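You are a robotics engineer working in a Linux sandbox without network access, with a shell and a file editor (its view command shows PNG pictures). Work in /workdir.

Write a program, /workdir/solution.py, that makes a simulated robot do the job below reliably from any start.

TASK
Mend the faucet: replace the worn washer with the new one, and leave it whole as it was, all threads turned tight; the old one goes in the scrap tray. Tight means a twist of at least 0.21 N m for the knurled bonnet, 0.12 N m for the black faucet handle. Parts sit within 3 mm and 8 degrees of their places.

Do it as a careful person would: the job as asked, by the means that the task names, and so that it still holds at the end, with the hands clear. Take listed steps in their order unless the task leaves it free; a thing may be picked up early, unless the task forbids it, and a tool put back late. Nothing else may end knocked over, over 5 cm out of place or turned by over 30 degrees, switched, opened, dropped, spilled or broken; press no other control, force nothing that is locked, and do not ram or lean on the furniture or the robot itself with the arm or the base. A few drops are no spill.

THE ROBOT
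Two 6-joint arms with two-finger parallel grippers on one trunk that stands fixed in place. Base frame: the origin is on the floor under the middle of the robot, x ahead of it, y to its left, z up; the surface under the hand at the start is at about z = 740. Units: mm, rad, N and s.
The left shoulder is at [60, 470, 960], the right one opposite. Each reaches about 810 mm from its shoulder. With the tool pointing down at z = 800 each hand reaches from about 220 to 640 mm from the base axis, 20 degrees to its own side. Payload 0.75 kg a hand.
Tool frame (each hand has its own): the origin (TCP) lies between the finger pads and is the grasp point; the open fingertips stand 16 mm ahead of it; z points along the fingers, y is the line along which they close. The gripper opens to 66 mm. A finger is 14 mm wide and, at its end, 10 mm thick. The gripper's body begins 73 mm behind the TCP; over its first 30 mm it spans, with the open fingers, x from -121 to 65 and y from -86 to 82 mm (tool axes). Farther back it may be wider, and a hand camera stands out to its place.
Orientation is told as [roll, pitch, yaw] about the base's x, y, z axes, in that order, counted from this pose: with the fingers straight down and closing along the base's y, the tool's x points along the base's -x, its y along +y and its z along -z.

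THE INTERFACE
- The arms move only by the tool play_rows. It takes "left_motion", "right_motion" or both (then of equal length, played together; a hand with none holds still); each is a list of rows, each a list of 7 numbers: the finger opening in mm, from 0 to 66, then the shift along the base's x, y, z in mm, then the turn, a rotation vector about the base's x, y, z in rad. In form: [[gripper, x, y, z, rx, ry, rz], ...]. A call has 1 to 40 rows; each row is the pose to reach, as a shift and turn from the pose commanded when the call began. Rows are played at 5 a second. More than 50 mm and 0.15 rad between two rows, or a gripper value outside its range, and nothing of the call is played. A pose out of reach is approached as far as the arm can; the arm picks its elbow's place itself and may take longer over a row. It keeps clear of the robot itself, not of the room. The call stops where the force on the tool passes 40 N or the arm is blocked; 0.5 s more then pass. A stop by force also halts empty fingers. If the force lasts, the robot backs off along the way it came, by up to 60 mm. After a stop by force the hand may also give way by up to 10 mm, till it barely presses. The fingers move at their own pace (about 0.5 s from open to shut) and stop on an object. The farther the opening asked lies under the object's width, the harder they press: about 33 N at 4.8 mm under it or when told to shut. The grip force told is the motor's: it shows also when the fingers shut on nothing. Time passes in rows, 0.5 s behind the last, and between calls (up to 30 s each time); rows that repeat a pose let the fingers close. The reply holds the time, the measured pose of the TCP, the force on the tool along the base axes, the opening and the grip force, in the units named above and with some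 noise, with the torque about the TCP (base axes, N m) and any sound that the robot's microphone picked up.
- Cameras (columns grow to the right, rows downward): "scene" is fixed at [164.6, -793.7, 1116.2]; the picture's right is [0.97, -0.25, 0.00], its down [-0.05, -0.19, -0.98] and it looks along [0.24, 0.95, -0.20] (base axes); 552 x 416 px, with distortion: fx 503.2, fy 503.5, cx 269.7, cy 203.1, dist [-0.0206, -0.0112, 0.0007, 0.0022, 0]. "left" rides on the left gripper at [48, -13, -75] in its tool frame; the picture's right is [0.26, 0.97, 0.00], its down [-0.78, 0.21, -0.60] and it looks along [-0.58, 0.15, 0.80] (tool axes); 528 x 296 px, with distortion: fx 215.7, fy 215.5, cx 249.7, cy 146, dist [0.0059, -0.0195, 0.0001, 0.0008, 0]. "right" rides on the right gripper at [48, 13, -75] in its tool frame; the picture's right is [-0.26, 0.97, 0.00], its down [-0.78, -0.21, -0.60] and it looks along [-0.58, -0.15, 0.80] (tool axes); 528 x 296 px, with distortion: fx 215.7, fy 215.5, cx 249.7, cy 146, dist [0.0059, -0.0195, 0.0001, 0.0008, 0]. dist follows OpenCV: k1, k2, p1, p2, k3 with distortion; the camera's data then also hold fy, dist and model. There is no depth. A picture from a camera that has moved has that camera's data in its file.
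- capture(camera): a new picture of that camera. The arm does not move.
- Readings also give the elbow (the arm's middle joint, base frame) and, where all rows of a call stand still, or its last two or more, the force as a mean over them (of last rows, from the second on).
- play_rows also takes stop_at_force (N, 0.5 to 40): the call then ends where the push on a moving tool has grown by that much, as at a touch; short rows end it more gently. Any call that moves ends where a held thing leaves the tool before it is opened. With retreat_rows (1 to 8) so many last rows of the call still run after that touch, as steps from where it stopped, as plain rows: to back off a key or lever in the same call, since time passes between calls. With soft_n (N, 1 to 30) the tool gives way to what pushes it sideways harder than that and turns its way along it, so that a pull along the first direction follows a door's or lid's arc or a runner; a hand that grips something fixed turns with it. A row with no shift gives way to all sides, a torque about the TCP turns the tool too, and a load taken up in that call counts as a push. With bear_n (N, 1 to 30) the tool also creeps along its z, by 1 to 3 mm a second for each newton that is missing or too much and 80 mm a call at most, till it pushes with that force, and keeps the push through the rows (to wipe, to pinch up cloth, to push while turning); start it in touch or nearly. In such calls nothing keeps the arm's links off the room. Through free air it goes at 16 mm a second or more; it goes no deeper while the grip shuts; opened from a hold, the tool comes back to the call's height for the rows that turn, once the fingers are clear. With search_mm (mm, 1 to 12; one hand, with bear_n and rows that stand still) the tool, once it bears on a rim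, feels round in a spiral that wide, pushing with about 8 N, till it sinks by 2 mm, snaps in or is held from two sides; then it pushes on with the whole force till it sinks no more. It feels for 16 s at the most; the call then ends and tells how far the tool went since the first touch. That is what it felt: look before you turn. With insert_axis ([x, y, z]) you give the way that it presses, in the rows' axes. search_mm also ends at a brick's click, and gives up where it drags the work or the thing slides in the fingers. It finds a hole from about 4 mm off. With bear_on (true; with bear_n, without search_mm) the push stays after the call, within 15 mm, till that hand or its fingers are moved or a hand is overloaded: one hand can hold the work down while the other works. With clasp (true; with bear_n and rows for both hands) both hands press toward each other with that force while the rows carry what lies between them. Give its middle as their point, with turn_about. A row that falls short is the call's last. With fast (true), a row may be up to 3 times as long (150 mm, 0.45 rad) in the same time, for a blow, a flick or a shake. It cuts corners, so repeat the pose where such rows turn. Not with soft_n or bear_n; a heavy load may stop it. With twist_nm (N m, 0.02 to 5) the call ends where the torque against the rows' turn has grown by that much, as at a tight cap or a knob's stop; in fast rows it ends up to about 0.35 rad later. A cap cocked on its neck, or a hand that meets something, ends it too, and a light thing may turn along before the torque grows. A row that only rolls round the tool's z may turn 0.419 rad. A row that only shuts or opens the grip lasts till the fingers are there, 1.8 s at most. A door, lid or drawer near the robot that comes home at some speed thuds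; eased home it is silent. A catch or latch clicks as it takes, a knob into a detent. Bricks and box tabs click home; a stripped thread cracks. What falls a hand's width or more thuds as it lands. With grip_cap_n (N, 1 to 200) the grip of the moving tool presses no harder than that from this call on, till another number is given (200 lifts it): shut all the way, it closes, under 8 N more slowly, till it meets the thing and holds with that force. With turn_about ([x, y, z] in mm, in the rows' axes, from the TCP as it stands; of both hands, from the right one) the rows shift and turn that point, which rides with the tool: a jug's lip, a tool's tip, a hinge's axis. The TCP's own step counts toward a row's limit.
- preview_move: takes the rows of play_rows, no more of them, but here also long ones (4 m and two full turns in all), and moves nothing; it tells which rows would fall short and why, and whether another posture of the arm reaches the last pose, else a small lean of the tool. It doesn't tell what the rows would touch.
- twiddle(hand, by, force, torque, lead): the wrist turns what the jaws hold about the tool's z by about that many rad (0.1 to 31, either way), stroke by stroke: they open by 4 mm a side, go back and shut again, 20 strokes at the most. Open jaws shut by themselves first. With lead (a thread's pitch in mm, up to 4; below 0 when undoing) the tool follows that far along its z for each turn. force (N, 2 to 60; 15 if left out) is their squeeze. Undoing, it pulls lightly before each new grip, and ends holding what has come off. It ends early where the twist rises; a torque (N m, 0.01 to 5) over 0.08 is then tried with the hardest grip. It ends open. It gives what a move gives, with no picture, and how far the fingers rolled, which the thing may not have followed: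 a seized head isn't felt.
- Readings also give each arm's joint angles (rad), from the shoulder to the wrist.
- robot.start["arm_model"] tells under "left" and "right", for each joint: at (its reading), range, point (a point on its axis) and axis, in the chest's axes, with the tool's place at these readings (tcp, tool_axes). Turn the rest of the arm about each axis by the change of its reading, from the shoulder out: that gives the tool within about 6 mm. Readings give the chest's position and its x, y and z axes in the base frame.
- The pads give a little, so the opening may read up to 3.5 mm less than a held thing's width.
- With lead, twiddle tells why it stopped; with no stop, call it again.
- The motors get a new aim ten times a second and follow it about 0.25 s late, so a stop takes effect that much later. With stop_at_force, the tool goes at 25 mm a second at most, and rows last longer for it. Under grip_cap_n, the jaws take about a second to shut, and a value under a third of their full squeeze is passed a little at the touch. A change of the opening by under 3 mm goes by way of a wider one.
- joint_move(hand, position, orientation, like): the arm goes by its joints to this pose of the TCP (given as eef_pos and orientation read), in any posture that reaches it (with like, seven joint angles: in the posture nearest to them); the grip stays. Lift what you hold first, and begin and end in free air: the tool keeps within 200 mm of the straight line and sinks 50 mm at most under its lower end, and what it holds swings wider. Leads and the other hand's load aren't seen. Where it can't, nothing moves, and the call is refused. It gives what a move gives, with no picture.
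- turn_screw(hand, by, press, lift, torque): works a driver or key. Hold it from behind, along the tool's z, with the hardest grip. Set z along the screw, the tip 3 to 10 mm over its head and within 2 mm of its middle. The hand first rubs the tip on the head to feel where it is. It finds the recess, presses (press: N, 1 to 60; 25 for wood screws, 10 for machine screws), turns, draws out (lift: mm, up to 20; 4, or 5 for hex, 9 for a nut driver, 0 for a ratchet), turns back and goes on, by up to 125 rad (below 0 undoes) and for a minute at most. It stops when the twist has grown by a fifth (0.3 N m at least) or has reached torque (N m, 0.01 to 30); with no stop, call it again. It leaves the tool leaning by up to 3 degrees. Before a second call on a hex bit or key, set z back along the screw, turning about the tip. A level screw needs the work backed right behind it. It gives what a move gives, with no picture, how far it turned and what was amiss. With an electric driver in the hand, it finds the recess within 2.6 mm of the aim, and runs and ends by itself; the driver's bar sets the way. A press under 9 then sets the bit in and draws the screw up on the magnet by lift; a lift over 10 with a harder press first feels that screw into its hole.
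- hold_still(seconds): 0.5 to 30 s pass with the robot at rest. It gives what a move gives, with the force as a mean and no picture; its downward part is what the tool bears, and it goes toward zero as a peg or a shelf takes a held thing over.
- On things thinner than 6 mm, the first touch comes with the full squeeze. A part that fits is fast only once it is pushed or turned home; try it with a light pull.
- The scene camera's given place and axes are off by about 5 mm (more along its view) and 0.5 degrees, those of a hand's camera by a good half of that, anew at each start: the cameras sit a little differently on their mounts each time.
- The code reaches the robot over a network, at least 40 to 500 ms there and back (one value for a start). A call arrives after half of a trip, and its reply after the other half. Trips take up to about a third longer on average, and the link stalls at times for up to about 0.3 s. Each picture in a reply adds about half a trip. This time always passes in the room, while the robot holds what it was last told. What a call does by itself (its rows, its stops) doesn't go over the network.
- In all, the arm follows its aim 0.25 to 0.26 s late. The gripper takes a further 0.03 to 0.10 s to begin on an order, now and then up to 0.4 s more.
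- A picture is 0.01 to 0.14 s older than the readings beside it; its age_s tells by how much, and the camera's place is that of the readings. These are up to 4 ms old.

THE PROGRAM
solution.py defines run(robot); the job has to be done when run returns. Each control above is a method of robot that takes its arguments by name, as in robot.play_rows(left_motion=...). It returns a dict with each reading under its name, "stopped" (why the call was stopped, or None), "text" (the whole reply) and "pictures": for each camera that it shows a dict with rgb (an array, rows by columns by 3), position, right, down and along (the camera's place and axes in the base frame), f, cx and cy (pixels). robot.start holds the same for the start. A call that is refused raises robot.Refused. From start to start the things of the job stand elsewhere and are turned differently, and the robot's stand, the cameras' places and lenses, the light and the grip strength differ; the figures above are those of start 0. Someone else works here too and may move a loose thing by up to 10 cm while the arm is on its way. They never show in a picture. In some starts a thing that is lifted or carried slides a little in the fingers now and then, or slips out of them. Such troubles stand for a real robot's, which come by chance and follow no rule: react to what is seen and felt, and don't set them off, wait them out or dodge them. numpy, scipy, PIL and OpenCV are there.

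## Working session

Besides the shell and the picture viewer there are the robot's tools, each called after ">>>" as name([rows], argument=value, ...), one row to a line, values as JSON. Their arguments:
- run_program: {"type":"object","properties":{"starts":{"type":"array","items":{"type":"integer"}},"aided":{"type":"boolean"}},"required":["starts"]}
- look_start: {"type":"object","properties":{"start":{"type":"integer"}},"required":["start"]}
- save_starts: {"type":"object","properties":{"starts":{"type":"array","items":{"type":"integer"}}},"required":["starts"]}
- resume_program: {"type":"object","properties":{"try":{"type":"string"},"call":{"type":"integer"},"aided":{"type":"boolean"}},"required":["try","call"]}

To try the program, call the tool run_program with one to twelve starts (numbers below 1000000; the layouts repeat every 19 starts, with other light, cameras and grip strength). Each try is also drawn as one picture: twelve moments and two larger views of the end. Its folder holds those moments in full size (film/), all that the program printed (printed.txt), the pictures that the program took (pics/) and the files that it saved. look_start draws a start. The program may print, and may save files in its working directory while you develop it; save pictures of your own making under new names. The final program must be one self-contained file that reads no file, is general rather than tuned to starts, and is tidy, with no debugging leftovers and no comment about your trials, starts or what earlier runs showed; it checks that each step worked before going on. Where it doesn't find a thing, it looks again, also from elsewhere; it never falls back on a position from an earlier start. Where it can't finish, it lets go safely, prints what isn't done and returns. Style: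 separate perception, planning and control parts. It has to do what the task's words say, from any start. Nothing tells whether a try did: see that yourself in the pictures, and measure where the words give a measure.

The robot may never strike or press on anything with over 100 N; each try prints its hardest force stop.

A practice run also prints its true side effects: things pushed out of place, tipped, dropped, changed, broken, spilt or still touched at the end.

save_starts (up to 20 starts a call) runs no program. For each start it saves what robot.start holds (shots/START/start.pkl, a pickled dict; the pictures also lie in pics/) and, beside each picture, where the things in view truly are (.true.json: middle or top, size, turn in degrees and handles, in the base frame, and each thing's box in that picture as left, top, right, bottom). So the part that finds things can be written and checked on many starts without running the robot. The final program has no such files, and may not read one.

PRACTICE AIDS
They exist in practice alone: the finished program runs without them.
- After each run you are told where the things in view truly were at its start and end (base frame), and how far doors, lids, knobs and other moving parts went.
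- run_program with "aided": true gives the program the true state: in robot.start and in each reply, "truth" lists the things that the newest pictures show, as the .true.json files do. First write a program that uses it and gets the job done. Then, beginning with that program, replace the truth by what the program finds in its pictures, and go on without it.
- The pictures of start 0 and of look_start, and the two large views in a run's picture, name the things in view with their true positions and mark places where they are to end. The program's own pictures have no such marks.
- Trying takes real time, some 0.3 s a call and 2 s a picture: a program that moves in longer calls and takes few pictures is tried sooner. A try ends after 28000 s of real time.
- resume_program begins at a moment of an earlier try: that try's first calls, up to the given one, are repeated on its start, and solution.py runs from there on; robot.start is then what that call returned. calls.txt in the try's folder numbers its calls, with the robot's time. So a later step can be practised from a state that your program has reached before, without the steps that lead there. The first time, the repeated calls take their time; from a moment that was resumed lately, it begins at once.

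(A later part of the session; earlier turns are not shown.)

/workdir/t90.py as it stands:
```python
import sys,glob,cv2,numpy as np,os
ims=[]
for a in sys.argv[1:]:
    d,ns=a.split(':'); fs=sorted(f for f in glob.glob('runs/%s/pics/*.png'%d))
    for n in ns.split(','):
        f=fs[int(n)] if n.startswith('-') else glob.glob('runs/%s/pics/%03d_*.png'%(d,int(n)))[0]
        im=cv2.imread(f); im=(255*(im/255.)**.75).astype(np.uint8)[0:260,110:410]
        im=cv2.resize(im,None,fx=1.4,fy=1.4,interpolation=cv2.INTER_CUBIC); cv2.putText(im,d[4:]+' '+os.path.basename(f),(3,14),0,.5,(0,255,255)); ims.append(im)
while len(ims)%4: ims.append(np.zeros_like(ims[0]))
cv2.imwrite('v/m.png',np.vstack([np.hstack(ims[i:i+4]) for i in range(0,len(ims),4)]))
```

View /workdir/v/m.png

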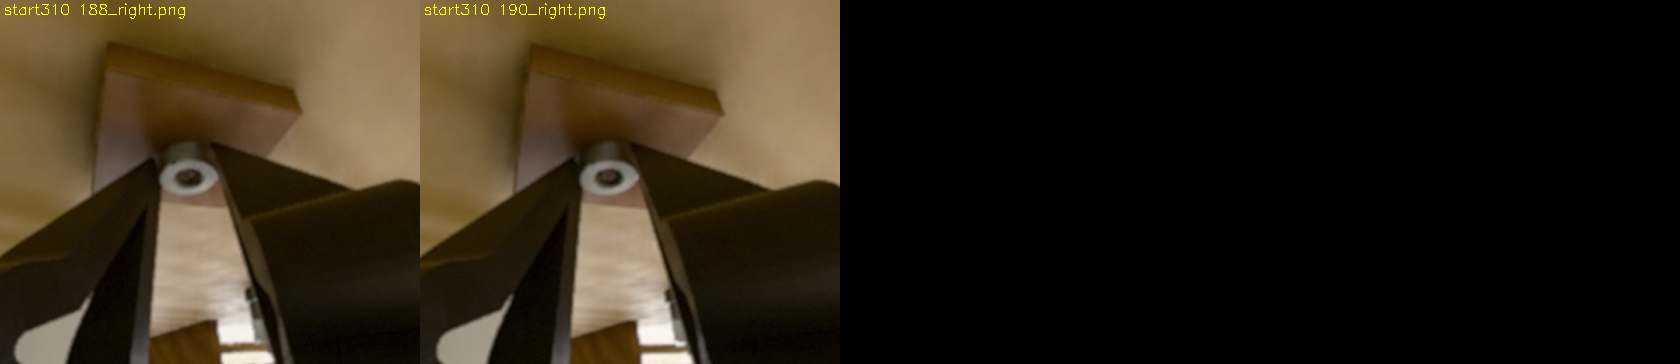

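>>> run_program(starts=[312,313,314,315,316,317,318,320,323,324,331,335])

```text
start 312: the program ran to its end; ended at 995 s after 399 calls; force stops 1, the hardest at 40 N; side effects: none; picture: runs/035_start312/film.png
truly, at the start (base frame, mm): new washer middle [407.0, -54.0, 756.0], turned 122.0 degrees; knurled bonnet middle [500.0, -110.0, 854.0], turned -90.0 degrees; black faucet handle middle [500.0, -110.0, 917.0], turned -90.0 degrees; scrap top [417.0, -244.0, 744.0], turned -60.0 degrees; scrap tray middle [417.0, -244.0, 751.0], turned -60.0 degrees; washer block middle [399.0, -40.0, 749.0], turned -105.0 degrees; yellow pressure knob middle [360.0, 295.0, 747.0], turned 90.0 degrees
truly, at the end (base frame, mm): new washer middle [500.0, -109.0, 856.0], turned -137.0 degrees; knurled bonnet middle [500.0, -110.0, 854.0], turned -101.0 degrees; black faucet handle middle [500.0, -110.0, 917.0], turned 117.0 degrees; worn washer middle [417.0, -246.0, 748.0], turned -103.0 degrees; scrap top [417.0, -244.0, 744.0], turned -60.0 degrees; teal tap handle middle [360.0, 380.0, 767.0], turned 90.0 degrees; yellow pressure knob middle [360.0, 295.0, 747.0], turned 90.0 degrees; scrap tray middle [417.0, -244.0, 751.0], turned -60.0 degrees; keg lid middle [470.0, 370.0, 749.0], turned 90.0 degrees; blue relief valve middle [470.0, 280.0, 754.0], turned 90.0 degrees; valve rest middle [470.0, 280.0, 745.0], turned -90.0 degrees; mini keg middle [500.0, 550.0, 843.0], turned -90.0 degrees
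Trouble: the worn washer has slipped out of the fingers.
The faucet is mended.

start 313: the program ran to its end; ended at 1046 s after 421 calls; force stops 0; side effects: none; picture: runs/035_start313/film.png
truly, at the start (base frame, mm): new washer middle [503.0, 69.0, 756.0], turned -77.0 degrees; knurled bonnet middle [450.0, -60.0, 854.0], turned -90.0 degrees; black faucet handle middle [450.0, -60.0, 917.0], turned -90.0 degrees; scrap top [511.0, -236.0, 744.0], turned -64.0 degrees; washer block middle [503.0, 69.0, 749.0], turned -77.0 degrees; scrap tray middle [511.0, -236.0, 751.0], turned -64.0 degrees; yellow pressure knob middle [310.0, 345.0, 747.0], turned 90.0 degrees
truly, at the end (base frame, mm): new washer middle [450.0, -60.0, 856.0], turned -157.0 degrees; knurled bonnet middle [450.0, -60.0, 854.0], turned -89.0 degrees; black faucet handle middle [450.0, -60.0, 917.0], turned -96.0 degrees; worn washer middle [511.0, -238.0, 748.0], turned 28.0 degrees; scrap top [511.0, -236.0, 744.0], turned -64.0 degrees; teal tap handle middle [310.0, 430.0, 767.0], turned 90.0 degrees; yellow pressure knob middle [310.0, 345.0, 747.0], turned 90.0 degrees; blue relief valve middle [420.0, 330.0, 754.0], turned 90.0 degrees; keg lid middle [420.0, 420.0, 749.0], turned 90.0 degrees; valve rest middle [420.0, 330.0, 745.0], turned -90.0 degrees; mini keg middle [450.0, 600.0, 843.0], turned -90.0 degrees; grey gas regulator middle [535.0, 335.0, 772.0], turned -90.0 degrees; black beer tap middle [524.0, 420.0, 772.0], turned -90.0 degrees; scrap tray middle [511.0, -236.0, 751.0], turned -64.0 degrees
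The faucet is mended.

start 314: the program ran to its end; ended at 946 s after 366 calls; force stops 0; side effects: none; picture: runs/035_start314/film.png
truly, at the start (base frame, mm): new washer middle [380.0, 89.0, 756.0], turned -71.0 degrees; knurled bonnet middle [450.0, -60.0, 854.0], turned -90.0 degrees; black faucet handle middle [450.0, -60.0, 917.0], turned -90.0 degrees; scrap top [477.0, -253.0, 744.0], turned -123.0 degrees; washer block middle [380.0, 89.0, 749.0], turned -71.0 degrees; scrap tray middle [477.0, -253.0, 751.0], turned -123.0 degrees; yellow pressure knob middle [310.0, 345.0, 747.0], turned 90.0 degrees; blue relief valve middle [420.0, 330.0, 754.0], turned 90.0 degrees
truly, at the end (base frame, mm): new washer middle [450.0, -60.0, 856.0], turned -85.0 degrees; knurled bonnet middle [450.0, -60.0, 854.0], turned -102.0 degrees; black faucet handle middle [450.0, -60.0, 917.0], turned -92.0 degrees; worn washer middle [482.0, -254.0, 748.0], turned 4.0 degrees; scrap top [477.0, -253.0, 744.0], turned -123.0 degrees; teal tap handle middle [310.0, 430.0, 767.0], turned 90.0 degrees; yellow pressure knob middle [310.0, 345.0, 747.0], turned 90.0 degrees; blue relief valve middle [420.0, 330.0, 754.0], turned 90.0 degrees; keg lid middle [420.0, 420.0, 749.0], turned 90.0 degrees; valve rest middle [420.0, 330.0, 745.0], turned -90.0 degrees; mini keg middle [450.0, 600.0, 843.0], turned -90.0 degrees; grey gas regulator middle [535.0, 335.0, 772.0], turned -90.0 degrees; black beer tap middle [524.0, 420.0, 772.0], turned -90.0 degrees; scrap tray middle [477.0, -253.0, 751.0], turned -123.0 degrees
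The faucet is mended.

start 315: the program ran to its end; ended at 910 s after 354 calls; force stops 0; side effects: none; picture: runs/035_start315/film.png
truly, at the start (base frame, mm): new washer middle [296.0, -13.0, 756.0], turned -89.0 degrees; knurled bonnet middle [450.0, -110.0, 854.0], turned -90.0 degrees; black faucet handle middle [450.0, -110.0, 917.0], turned -90.0 degrees; scrap top [441.0, -271.0, 744.0], turned -61.0 degrees; washer block middle [296.0, -13.0, 749.0], turned -89.0 degrees; scrap tray middle [441.0, -271.0, 751.0], turned -61.0 degrees; yellow pressure knob middle [310.0, 295.0, 747.0], turned 90.0 degrees; blue relief valve middle [420.0, 280.0, 754.0], turned 90.0 degrees
truly, at the end (base frame, mm): new washer middle [450.0, -110.0, 856.0], turned -108.0 degrees; knurled bonnet middle [450.0, -110.0, 854.0], turned -105.0 degrees; black faucet handle middle [450.0, -110.0, 917.0], turned -89.0 degrees; scrap top [441.0, -271.0, 744.0], turned -61.0 degrees; teal tap handle middle [310.0, 380.0, 767.0], turned 90.0 degrees; yellow pressure knob middle [310.0, 295.0, 747.0], turned 90.0 degrees; keg lid middle [420.0, 370.0, 749.0], turned 90.0 degrees; blue relief valve middle [420.0, 280.0, 754.0], turned 90.0 degrees; valve rest middle [420.0, 280.0, 745.0], turned -90.0 degrees; mini keg middle [450.0, 550.0, 843.0], turned -90.0 degrees; scrap tray middle [441.0, -271.0, 751.0], turned -61.0 degrees; black beer tap middle [524.0, 370.0, 772.0], turned -90.0 degrees; grey gas regulator middle [535.0, 285.0, 772.0], turned -90.0 degrees
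The faucet is mended.

start 316: the program ran to its end; ended at 1197 s after 428 calls; force stops 0; side effects: none; picture: runs/035_start316/film.png
truly, at the start (base frame, mm): new washer middle [475.0, 111.0, 756.0], turned -69.0 degrees; knurled bonnet middle [400.0, -10.0, 854.0], turned -90.0 degrees; black faucet handle middle [400.0, -10.0, 917.0], turned -90.0 degrees; scrap top [350.0, -2.0, 747.0], turned -175.0 degrees; scrap tray middle [350.0, -2.0, 754.0], turned -175.0 degrees; washer block middle [475.0, 111.0, 749.0], turned -69.0 degrees
truly, at the end (base frame, mm): new washer middle [400.0, -10.0, 856.0], turned -173.0 degrees; knurled bonnet middle [400.0, -10.0, 854.0], turned -91.0 degrees; black faucet handle middle [400.0, -10.0, 917.0], turned -75.0 degrees; worn washer middle [349.0, -3.0, 751.0], turned 5.0 degrees; scrap top [350.0, -2.0, 747.0], turned -175.0 degrees; teal tap handle middle [260.0, 480.0, 767.0], turned 90.0 degrees; yellow pressure knob middle [260.0, 395.0, 747.0], turned 90.0 degrees; blue relief valve middle [370.0, 380.0, 754.0], turned 90.0 degrees; valve rest middle [370.0, 380.0, 745.0], turned -90.0 degrees; keg lid middle [370.0, 470.0, 749.0], turned 90.0 degrees; grey gas regulator middle [485.0, 385.0, 772.0], turned -90.0 degrees; mini keg middle [400.0, 650.0, 843.0], turned -90.0 degrees
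The faucet is mended.

start 317: the program ran to its end; ended at 986 s after 394 calls; force stops 0; side effects: none; picture: runs/035_start317/film.png
truly, at the start (base frame, mm): new washer middle [440.0, 132.0, 756.0], turned -84.0 degrees; knurled bonnet middle [450.0, -60.0, 854.0], turned -90.0 degrees; black faucet handle middle [450.0, -60.0, 917.0], turned -90.0 degrees; scrap top [349.0, -7.0, 744.0], turned -157.0 degrees; scrap tray middle [349.0, -7.0, 751.0], turned -157.0 degrees; washer block middle [440.0, 132.0, 749.0], turned -84.0 degrees; yellow pressure knob middle [310.0, 345.0, 747.0], turned 90.0 degrees; blue relief valve middle [420.0, 330.0, 754.0], turned 90.0 degrees; valve rest middle [420.0, 330.0, 745.0], turned -90.0 degrees
truly, at the end (base frame, mm): new washer middle [450.0, -60.0, 856.0], turned 17.0 degrees; knurled bonnet middle [450.0, -60.0, 854.0], turned -101.0 degrees; black faucet handle middle [450.0, -60.0, 917.0], turned -75.0 degrees; worn washer middle [349.0, -9.0, 748.0], turned -33.0 degrees; scrap top [349.0, -7.0, 744.0], turned -157.0 degrees; teal tap handle middle [310.0, 430.0, 767.0], turned 90.0 degrees; yellow pressure knob middle [310.0, 345.0, 747.0], turned 90.0 degrees; blue relief valve middle [420.0, 330.0, 754.0], turned 90.0 degrees; keg lid middle [420.0, 420.0, 749.0], turned 90.0 degrees; valve rest middle [420.0, 330.0, 745.0], turned -90.0 degrees; mini keg middle [450.0, 600.0, 843.0], turned -90.0 degrees; grey gas regulator middle [535.0, 335.0, 772.0], turned -90.0 degrees; black beer tap middle [524.0, 420.0, 772.0], turned -90.0 degrees
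The faucet is mended.

start 318: the program ran to its end; ended at 888 s after 362 calls; force stops 0; side effects: none; picture: runs/035_start318/film.png
truly, at the start (base frame, mm): new washer middle [368.0, -44.0, 756.0], turned -95.0 degrees; knurled bonnet middle [400.0, -160.0, 854.0], turned -90.0 degrees; black faucet handle middle [400.0, -160.0, 917.0], turned -90.0 degrees; scrap top [482.0, -356.0, 744.0], turned -112.0 degrees; mini keg middle [400.0, 500.0, 843.0], turned -90.0 degrees; leaflet middle [724.0, 500.0, 973.0], turned -90.0 degrees; black beer tap middle [474.0, 320.0, 772.0], turned -90.0 degrees; keg lid middle [370.0, 320.0, 749.0], turned 90.0 degrees; teal tap handle middle [260.0, 330.0, 767.0], turned 90.0 degrees; scrap tray middle [482.0, -356.0, 751.0], turned -112.0 degrees; grey gas regulator middle [485.0, 235.0, 772.0], turned -90.0 degrees; blue relief valve middle [370.0, 230.0, 754.0], turned 90.0 degrees; valve rest middle [370.0, 230.0, 745.0], turned -90.0 degrees; leaflet riser middle [725.0, 500.0, 790.0], turned -90.0 degrees; yellow pressure knob middle [260.0, 245.0, 747.0], turned 90.0 degrees; lid gasket middle [260.0, 690.0, 743.0], turned -90.0 degrees
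truly, at the end (base frame, mm): new washer middle [400.0, -160.0, 856.0], turned -105.0 degrees; knurled bonnet middle [400.0, -160.0, 854.0], turned -94.0 degrees; black faucet handle middle [400.0, -160.0, 917.0], turned -72.0 degrees; worn washer middle [488.0, -361.0, 748.0], turned 15.0 degrees; scrap top [482.0, -356.0, 744.0], turned -112.0 degrees; teal tap handle middle [260.0, 330.0, 767.0], turned 90.0 degrees; mini keg middle [400.0, 500.0, 843.0], turned -90.0 degrees; keg lid middle [370.0, 320.0, 749.0], turned 90.0 degrees; yellow pressure knob middle [260.0, 245.0, 747.0], turned 90.0 degrees; blue relief valve middle [370.0, 230.0, 754.0], turned 90.0 degrees; valve rest middle [370.0, 230.0, 745.0], turned -90.0 degrees; black beer tap middle [474.0, 320.0, 772.0], turned -90.0 degrees; scrap tray middle [482.0, -356.0, 751.0], turned -112.0 degrees; grey gas regulator middle [485.0, 235.0, 772.0], turned -90.0 degrees
The faucet is mended.

start 320: the program ran to its end; ended at 1125 s after 445 calls; force stops 0; side effects: none; picture: runs/035_start320/film.png
truly, at the start (base frame, mm): new washer middle [356.0, 172.0, 756.0], turned -96.0 degrees; knurled bonnet middle [400.0, -10.0, 854.0], turned -90.0 degrees; black faucet handle middle [400.0, -10.0, 917.0], turned -90.0 degrees; scrap top [346.0, -37.0, 747.0], turned 17.0 degrees; scrap tray middle [345.0, -37.0, 754.0], turned 17.0 degrees; washer block middle [356.0, 172.0, 749.0], turned -96.0 degrees; blue relief valve middle [370.0, 380.0, 754.0], turned 90.0 degrees; yellow pressure knob middle [260.0, 395.0, 747.0], turned 90.0 degrees
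truly, at the end (base frame, mm): new washer middle [400.0, -10.0, 856.0], turned -18.0 degrees; knurled bonnet middle [400.0, -10.0, 854.0], turned -111.0 degrees; black faucet handle middle [400.0, -10.0, 917.0], turned -87.0 degrees; worn washer middle [342.0, -34.0, 751.0], turned -65.0 degrees; scrap top [346.0, -37.0, 747.0], turned 17.0 degrees; teal tap handle middle [260.0, 480.0, 767.0], turned 90.0 degrees; yellow pressure knob middle [260.0, 395.0, 747.0], turned 90.0 degrees; blue relief valve middle [370.0, 380.0, 754.0], turned 90.0 degrees; valve rest middle [370.0, 380.0, 745.0], turned -90.0 degrees; keg lid middle [370.0, 470.0, 749.0], turned 90.0 degrees; grey gas regulator middle [485.0, 385.0, 772.0], turned -90.0 degrees; washer block middle [357.0, 172.0, 749.0], turned -96.0 degrees; mini keg middle [400.0, 650.0, 843.0], turned -90.0 degrees
Trouble: the new washer is not as it was seen.
The faucet is mended.

start 323: the program ran to its end; ended at 956 s after 373 calls; force stops 0; side effects: none; picture: runs/035_start323/film.png
truly, at the start (base frame, mm): new washer middle [317.0, 173.0, 756.0], turned -67.0 degrees; knurled bonnet middle [400.0, -10.0, 854.0], turned -90.0 degrees; black faucet handle middle [400.0, -10.0, 917.0], turned -90.0 degrees; scrap top [375.0, -119.0, 744.0], turned -60.0 degrees; scrap tray middle [375.0, -119.0, 751.0], turned -60.0 degrees; washer block middle [317.0, 173.0, 749.0], turned -67.0 degrees
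truly, at the end (base frame, mm): knurled bonnet middle [400.0, -10.0, 854.0], turned -106.0 degrees; black faucet handle middle [400.0, -10.0, 917.0], turned -85.0 degrees; worn washer middle [376.0, -122.0, 748.0], turned -142.0 degrees; scrap top [375.0, -119.0, 744.0], turned -60.0 degrees; blue relief valve middle [370.0, 380.0, 754.0], turned 90.0 degrees; valve rest middle [370.0, 380.0, 745.0], turned -90.0 degrees; grey gas regulator middle [485.0, 385.0, 772.0], turned -90.0 degrees; washer block middle [318.0, 173.0, 749.0], turned -67.0 degrees; scrap tray middle [375.0, -119.0, 751.0], turned -60.0 degrees
The faucet is mended.

start 324: the program ran to its end; ended at 962 s after 383 calls; force stops 0; side effects: none; picture: runs/035_start324/film.png
truly, at the start (base frame, mm): new washer middle [358.0, 221.0, 756.0], turned -102.0 degrees; knurled bonnet middle [400.0, 40.0, 854.0], turned -90.0 degrees; black faucet handle middle [400.0, 40.0, 917.0], turned -90.0 degrees; scrap top [335.0, 91.0, 744.0], turned -91.0 degrees; scrap tray middle [335.0, 91.0, 751.0], turned -91.0 degrees; washer block middle [358.0, 221.0, 749.0], turned -102.0 degrees
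truly, at the end (base frame, mm): knurled bonnet middle [400.0, 40.0, 854.0], turned -83.0 degrees; black faucet handle middle [400.0, 40.0, 917.0], turned -85.0 degrees; worn washer middle [334.0, 91.0, 748.0], turned -116.0 degrees; scrap top [335.0, 91.0, 744.0], turned -91.0 degrees; yellow pressure knob middle [260.0, 445.0, 747.0], turned 90.0 degrees; teal tap handle middle [260.0, 530.0, 767.0], turned 90.0 degrees; blue relief valve middle [370.0, 430.0, 754.0], turned 90.0 degrees; valve rest middle [370.0, 430.0, 745.0], turned -90.0 degrees; keg lid middle [370.0, 520.0, 749.0], turned 90.0 degrees; washer block middle [360.0, 221.0, 749.0], turned -99.0 degrees; grey gas regulator middle [485.0, 435.0, 772.0], turned -90.0 degrees; black beer tap middle [474.0, 520.0, 772.0], turned -90.0 degrees
The faucet is mended.

start 331: the program ran to its end; ended at 944 s after 417 calls; force stops 0; side effects: none; picture: runs/035_start331/film.png
truly, at the start (base frame, mm): new washer middle [407.0, -54.0, 756.0], turned 122.0 degrees; knurled bonnet middle [500.0, -110.0, 854.0], turned -90.0 degrees; black faucet handle middle [500.0, -110.0, 917.0], turned -90.0 degrees; scrap top [417.0, -244.0, 744.0], turned -60.0 degrees; scrap tray middle [417.0, -244.0, 751.0], turned -60.0 degrees; washer block middle [399.0, -40.0, 749.0], turned -105.0 degrees; yellow pressure knob middle [360.0, 295.0, 747.0], turned 90.0 degrees
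truly, at the end (base frame, mm): new washer middle [500.0, -109.0, 856.0], turned -139.0 degrees; knurled bonnet middle [500.0, -110.0, 854.0], turned -98.0 degrees; black faucet handle middle [500.0, -110.0, 917.0], turned -73.0 degrees; worn washer middle [417.0, -244.0, 748.0], turned -121.0 degrees; scrap top [417.0, -244.0, 744.0], turned -60.0 degrees; teal tap handle middle [360.0, 380.0, 767.0], turned 90.0 degrees; yellow pressure knob middle [360.0, 295.0, 747.0], turned 90.0 degrees; scrap tray middle [417.0, -244.0, 751.0], turned -60.0 degrees; keg lid middle [470.0, 370.0, 749.0], turned 90.0 degrees; blue relief valve middle [470.0, 280.0, 754.0], turned 90.0 degrees; valve rest middle [470.0, 280.0, 745.0], turned -90.0 degrees; mini keg middle [500.0, 550.0, 843.0], turned -90.0 degrees
The faucet is mended.

start 335: the program ran to its end; ended at 1057 s after 423 calls; force stops 0; side effects: none; picture: runs/035_start335/film.png
truly, at the start (base frame, mm): new washer middle [475.0, 111.0, 756.0], turned -69.0 degrees; knurled bonnet middle [400.0, -10.0, 854.0], turned -90.0 degrees; black faucet handle middle [400.0, -10.0, 917.0], turned -90.0 degrees; scrap top [350.0, -2.0, 747.0], turned -175.0 degrees; scrap tray middle [350.0, -2.0, 754.0], turned -175.0 degrees; washer block middle [475.0, 111.0, 749.0], turned -69.0 degrees; blue relief valve middle [370.0, 380.0, 754.0], turned 90.0 degrees; yellow pressure knob middle [260.0, 395.0, 747.0], turned 90.0 degrees
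truly, at the end (base frame, mm): new washer middle [400.0, -10.0, 856.0], turned -172.0 degrees; knurled bonnet middle [400.0, -10.0, 854.0], turned -91.0 degrees; black faucet handle middle [400.0, -10.0, 917.0], turned -115.0 degrees; worn washer middle [342.0, -2.0, 751.0], turned -154.0 degrees; scrap top [350.0, -2.0, 747.0], turned -175.0 degrees; teal tap handle middle [260.0, 480.0, 767.0], turned 90.0 degrees; yellow pressure knob middle [260.0, 395.0, 747.0], turned 90.0 degrees; blue relief valve middle [370.0, 380.0, 754.0], turned 90.0 degrees; valve rest middle [370.0, 380.0, 745.0], turned -90.0 degrees; keg lid middle [370.0, 470.0, 749.0], turned 90.0 degrees; grey gas regulator middle [485.0, 385.0, 772.0], turned -90.0 degrees; black beer tap middle [474.0, 470.0, 772.0], turned -90.0 degrees; mini keg middle [400.0, 650.0, 843.0], turned -90.0 degrees
The faucet is mended.
```

```bash
cd /workdir && for s in 312 315 320 323 324; do echo -n "$s: "; ls runs/035_start$s/pics | grep png | sed -E 's/_(.).*png/\1/' | tail -n +15 | tr '\n' ' '; echo; done; cat runs/035_start312/printed.txt; grep -n joint_move runs/035_start312/calls.txt | tr '\n' ';'; grep -n capture runs/035_start312/calls.txt | sed -E 's/:.*//' | tr '\n' ' '
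```

```text
312: 039r 042r 045r 048r 051r 096r 101r 115r 156r 161r 174r 204r 216r 220r 228r 231r 234r 247r 249r 253r 282r 284r 288r 296r 298r 302r 367r 369r 372r 380r 382r 385r 447r 
315: 040r 043r 045r 048r 050r 053r 055r 089r 091r 095r 108r 140r 142r 147r 158r 169r 171r 174r 183r 185r 189r 201r 203r 207r 232r 234r 237r 246r 248r 253r 324r 326r 329r 338r 340r 343r 399r 
320: 040r 042r 045r 048r 087r 102r 137r 139r 141r 143r 146r 150r 163r 174r 177r 186r 189r 194l 197l 200l 202l 205l 207l 209l 212l 225l 228l 230l 243r 246r 251r 255l 264l 266l 269l 282r 286r 295r 297r 302r 328r 330r 333r 339r 342r 345r 413r 415r 418r 425r 428r 431r 495r 
323: 041r 044r 047r 050r 052r 055r 058r 060r 063r 065r 068r 071r 105r 107r 109r 112r 114r 119r 131r 160r 164r 177r 188r 192r 201r 204r 207r 221r 223r 227r 249r 252r 255r 262r 265r 269r 341r 343r 347r 354r 356r 360r 418r 
324: 039l 042l 045l 048l 050l 053l 094l 098l 111l 146l 150l 162l 173l 177l 186l 188l 191l 202l 204l 208l 238l 241l 244l 251l 254l 258l 340l 343l 346l 348l 351l 360l 362l 365l 429l 
Trouble: the worn washer has slipped out of the fingers.
The faucet is mended.
1:1 0.9 s joint_move;2:2 1.8 s joint_move;154:154 391.7 s joint_move;285:285 679.4 s joint_move;294:294 703.5 s joint_move;302:302 730.0 s joint_move;309:309 748.5 s joint_move;316:316 764.1 s joint_move;361:361 882.5 s joint_move;368:368 908.2 s joint_move;376:376 934.7 s joint_move;384:384 960.4 s joint_move;393:393 978.7 s joint_move;3 7 9 12 14 16 19 21 23 25 27 29 31 33 35 37 75 79 91 127 131 143 171 182 185 193 195 198 210 212 215 243 245 248 256 258 261 322 324 327 334 336 339 398 
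```

```bash
cd /workdir && python t90.py 035_start312:174,204,216,228 035_start315:185 035_start323:249 035_start324:238 035_start320:194,197,200,202,205,207,209,212,225
```

```text
(no output)
```

View /workdir/v/m.png

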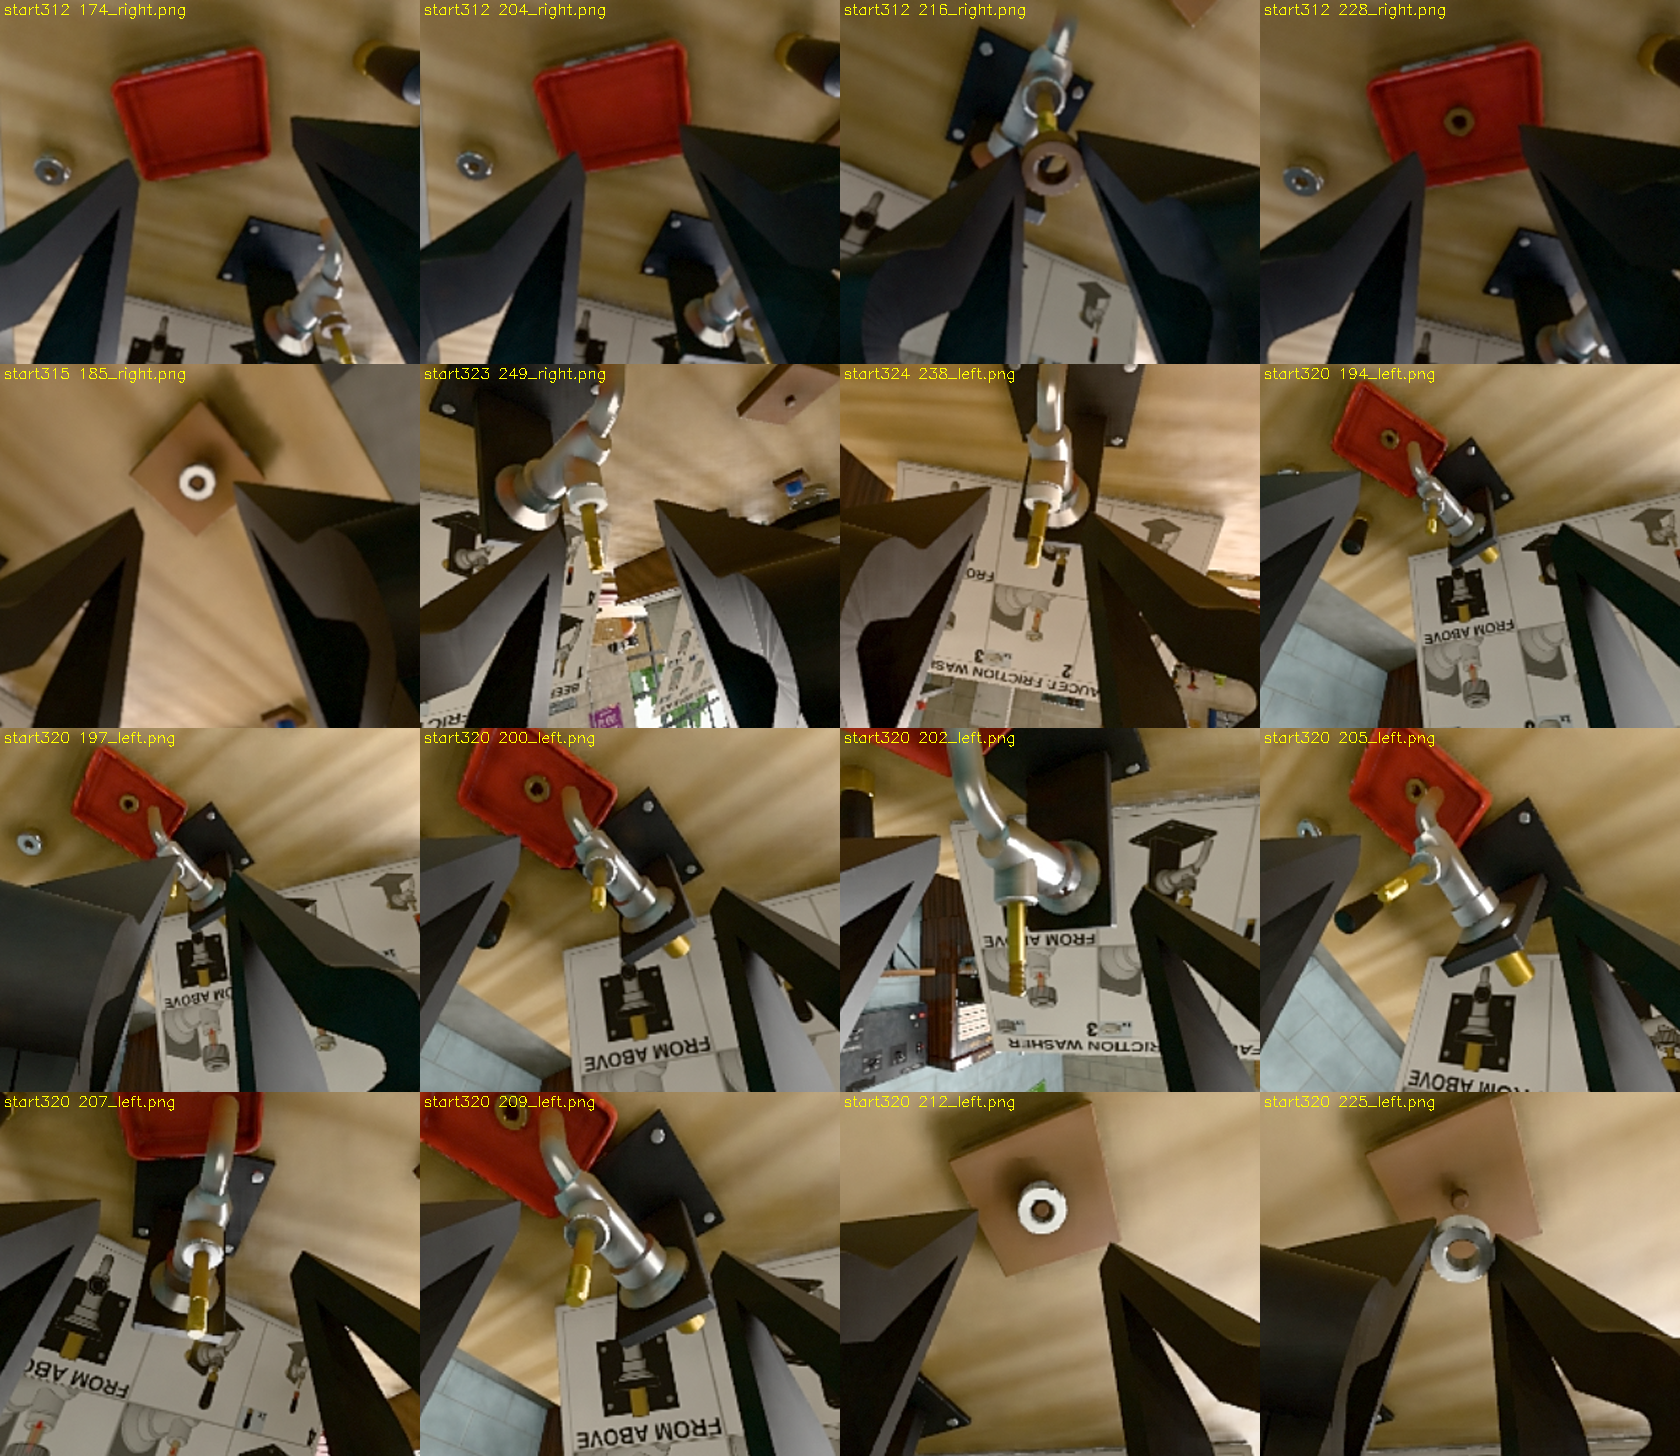

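```bash
cd /workdir && python t90.py 035_start315:183,232,399,324 035_start320:230,243,246,251,255,264,266,269 && awk '$1>=144 && $1<=160' runs/035_start312/calls.txt | tr '\n' ';'
```

```text
144 370.2 s play_rows;145 374.5 s play_rows;146 376.1 s play_rows;147 378.5 s play_rows;148 380.9 s play_rows;149 382.5 s play_rows;150 383.9 s play_rows;151 385.9 s play_rows;152 387.6 s play_rows;153 390.7 s play_rows;154 391.7 s joint_move;155 393.0 s play_rows;156 394.0 s play_rows;157 396.0 s play_rows;158 398.4 s play_rows;159 399.7 s play_rows;160 401.3 s play_rows;
```

View /workdir/v/m.png

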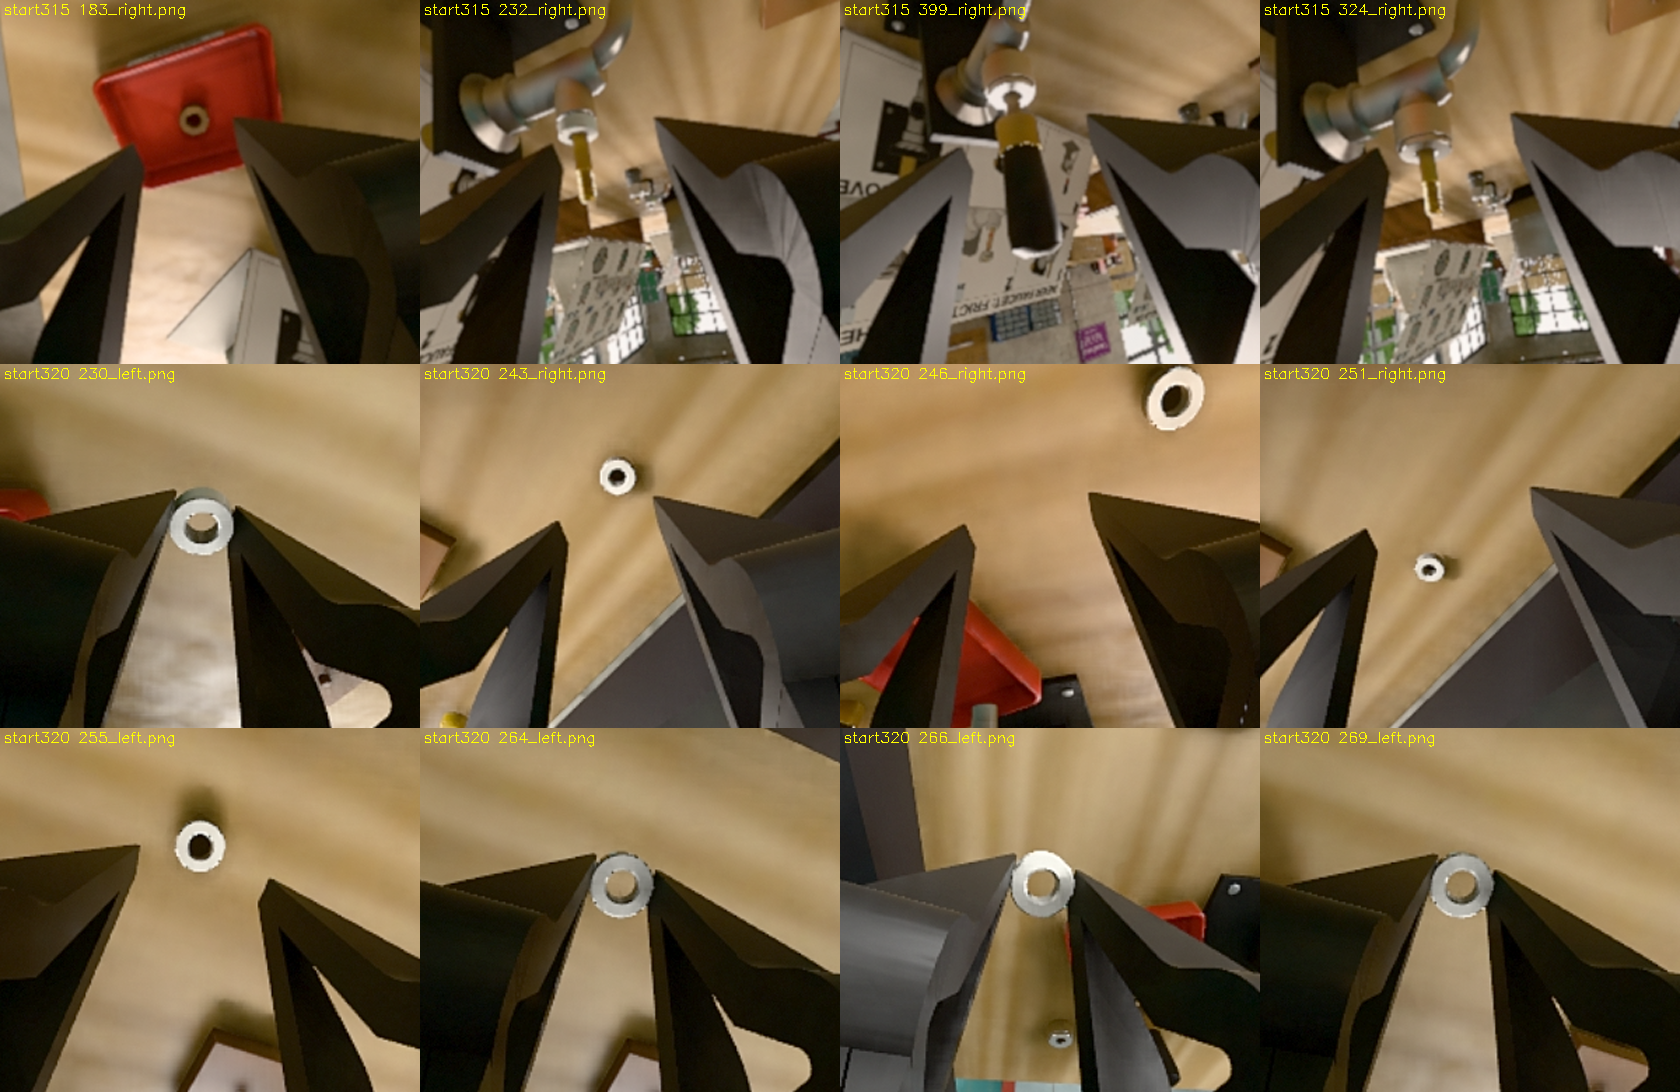

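```bash
cd /workdir && md5sum solution.py runs/035_start335/solution.py runs/033_start300/solution.py && sed -n 1,32p solution.py && grep -n -A1 "^# ====" solution.py | grep -v "====" | grep -v '^--' | grep '#' ; echo ---; grep -n -i -E "\b(trial|earlier run|debug|TODO|truth|pickle|start [0-9]|layout)\b|open\(|np\.load|imread|print\(" solution.py
```

```text
3278fbec8bbd9a0f2fed8e8acb299daa  solution.py
3278fbec8bbd9a0f2fed8e8acb299daa  runs/035_start335/solution.py
3278fbec8bbd9a0f2fed8e8acb299daa  runs/033_start300/solution.py
"""Mend a beer faucet: take off handle and bonnet, change the washer, screw all tight again.

The arms' readings are several degrees off and their joints stick, so the program first
calibrates a hand against the faucet's known shape, then does every grasp and insertion
from fresh pictures, with a servo that learns each joint's dead band.

Parts of the file: geometry, shapes, perception, control, planning, the job.
Units: mm, rad, N and s, in the base frame unless something else is said.
"""
from contextlib import suppress
from copy import deepcopy
from dataclasses import dataclass
from functools import cached_property
from itertools import chain, islice, product, repeat
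from operator import itemgetter

import cv2
import numpy as np
from scipy.spatial import ConvexHull

# =====================================================================================
# Geometry
# =====================================================================================

X, Y, Z = np.eye(3)
TOOL_DOWN = np.diag([-1.0, 1.0, -1.0])  # the tool's axes at roll = pitch = yaw = 0


class Trouble(Exception):
    """A step has not worked."""


22-# Geometry
210-# Shapes
212-# A solid can hide points from an eye and give its outline as points, tangents and outward
553-# Perception: fitting shapes to pictures
863-# Perception: finding things
1030-# Control
1249-# Planning
1516-# Skills
2025-# The job
2027-# Each step goes on from what is already done, so that it can be tried again after a trouble.
---
768:    """How well each trial's outline points (trials x points x 2) lie on fitting edges, from -1 to 1."""
836:            trial = pixels.astype(np.float32) + (draws.astype(np.float32) @ modes).reshape(len(draws), -1, 2)
838:            return edge_scores(field, trial, normals, looks) - 0.002 * (draws ** 2).sum(1)
2094:            print(f"Trouble: {trouble}.")
2105:    print("Not done: " + "; ".join(step[0] for step in steps) + "." if steps else "The faucet is mended.")
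```

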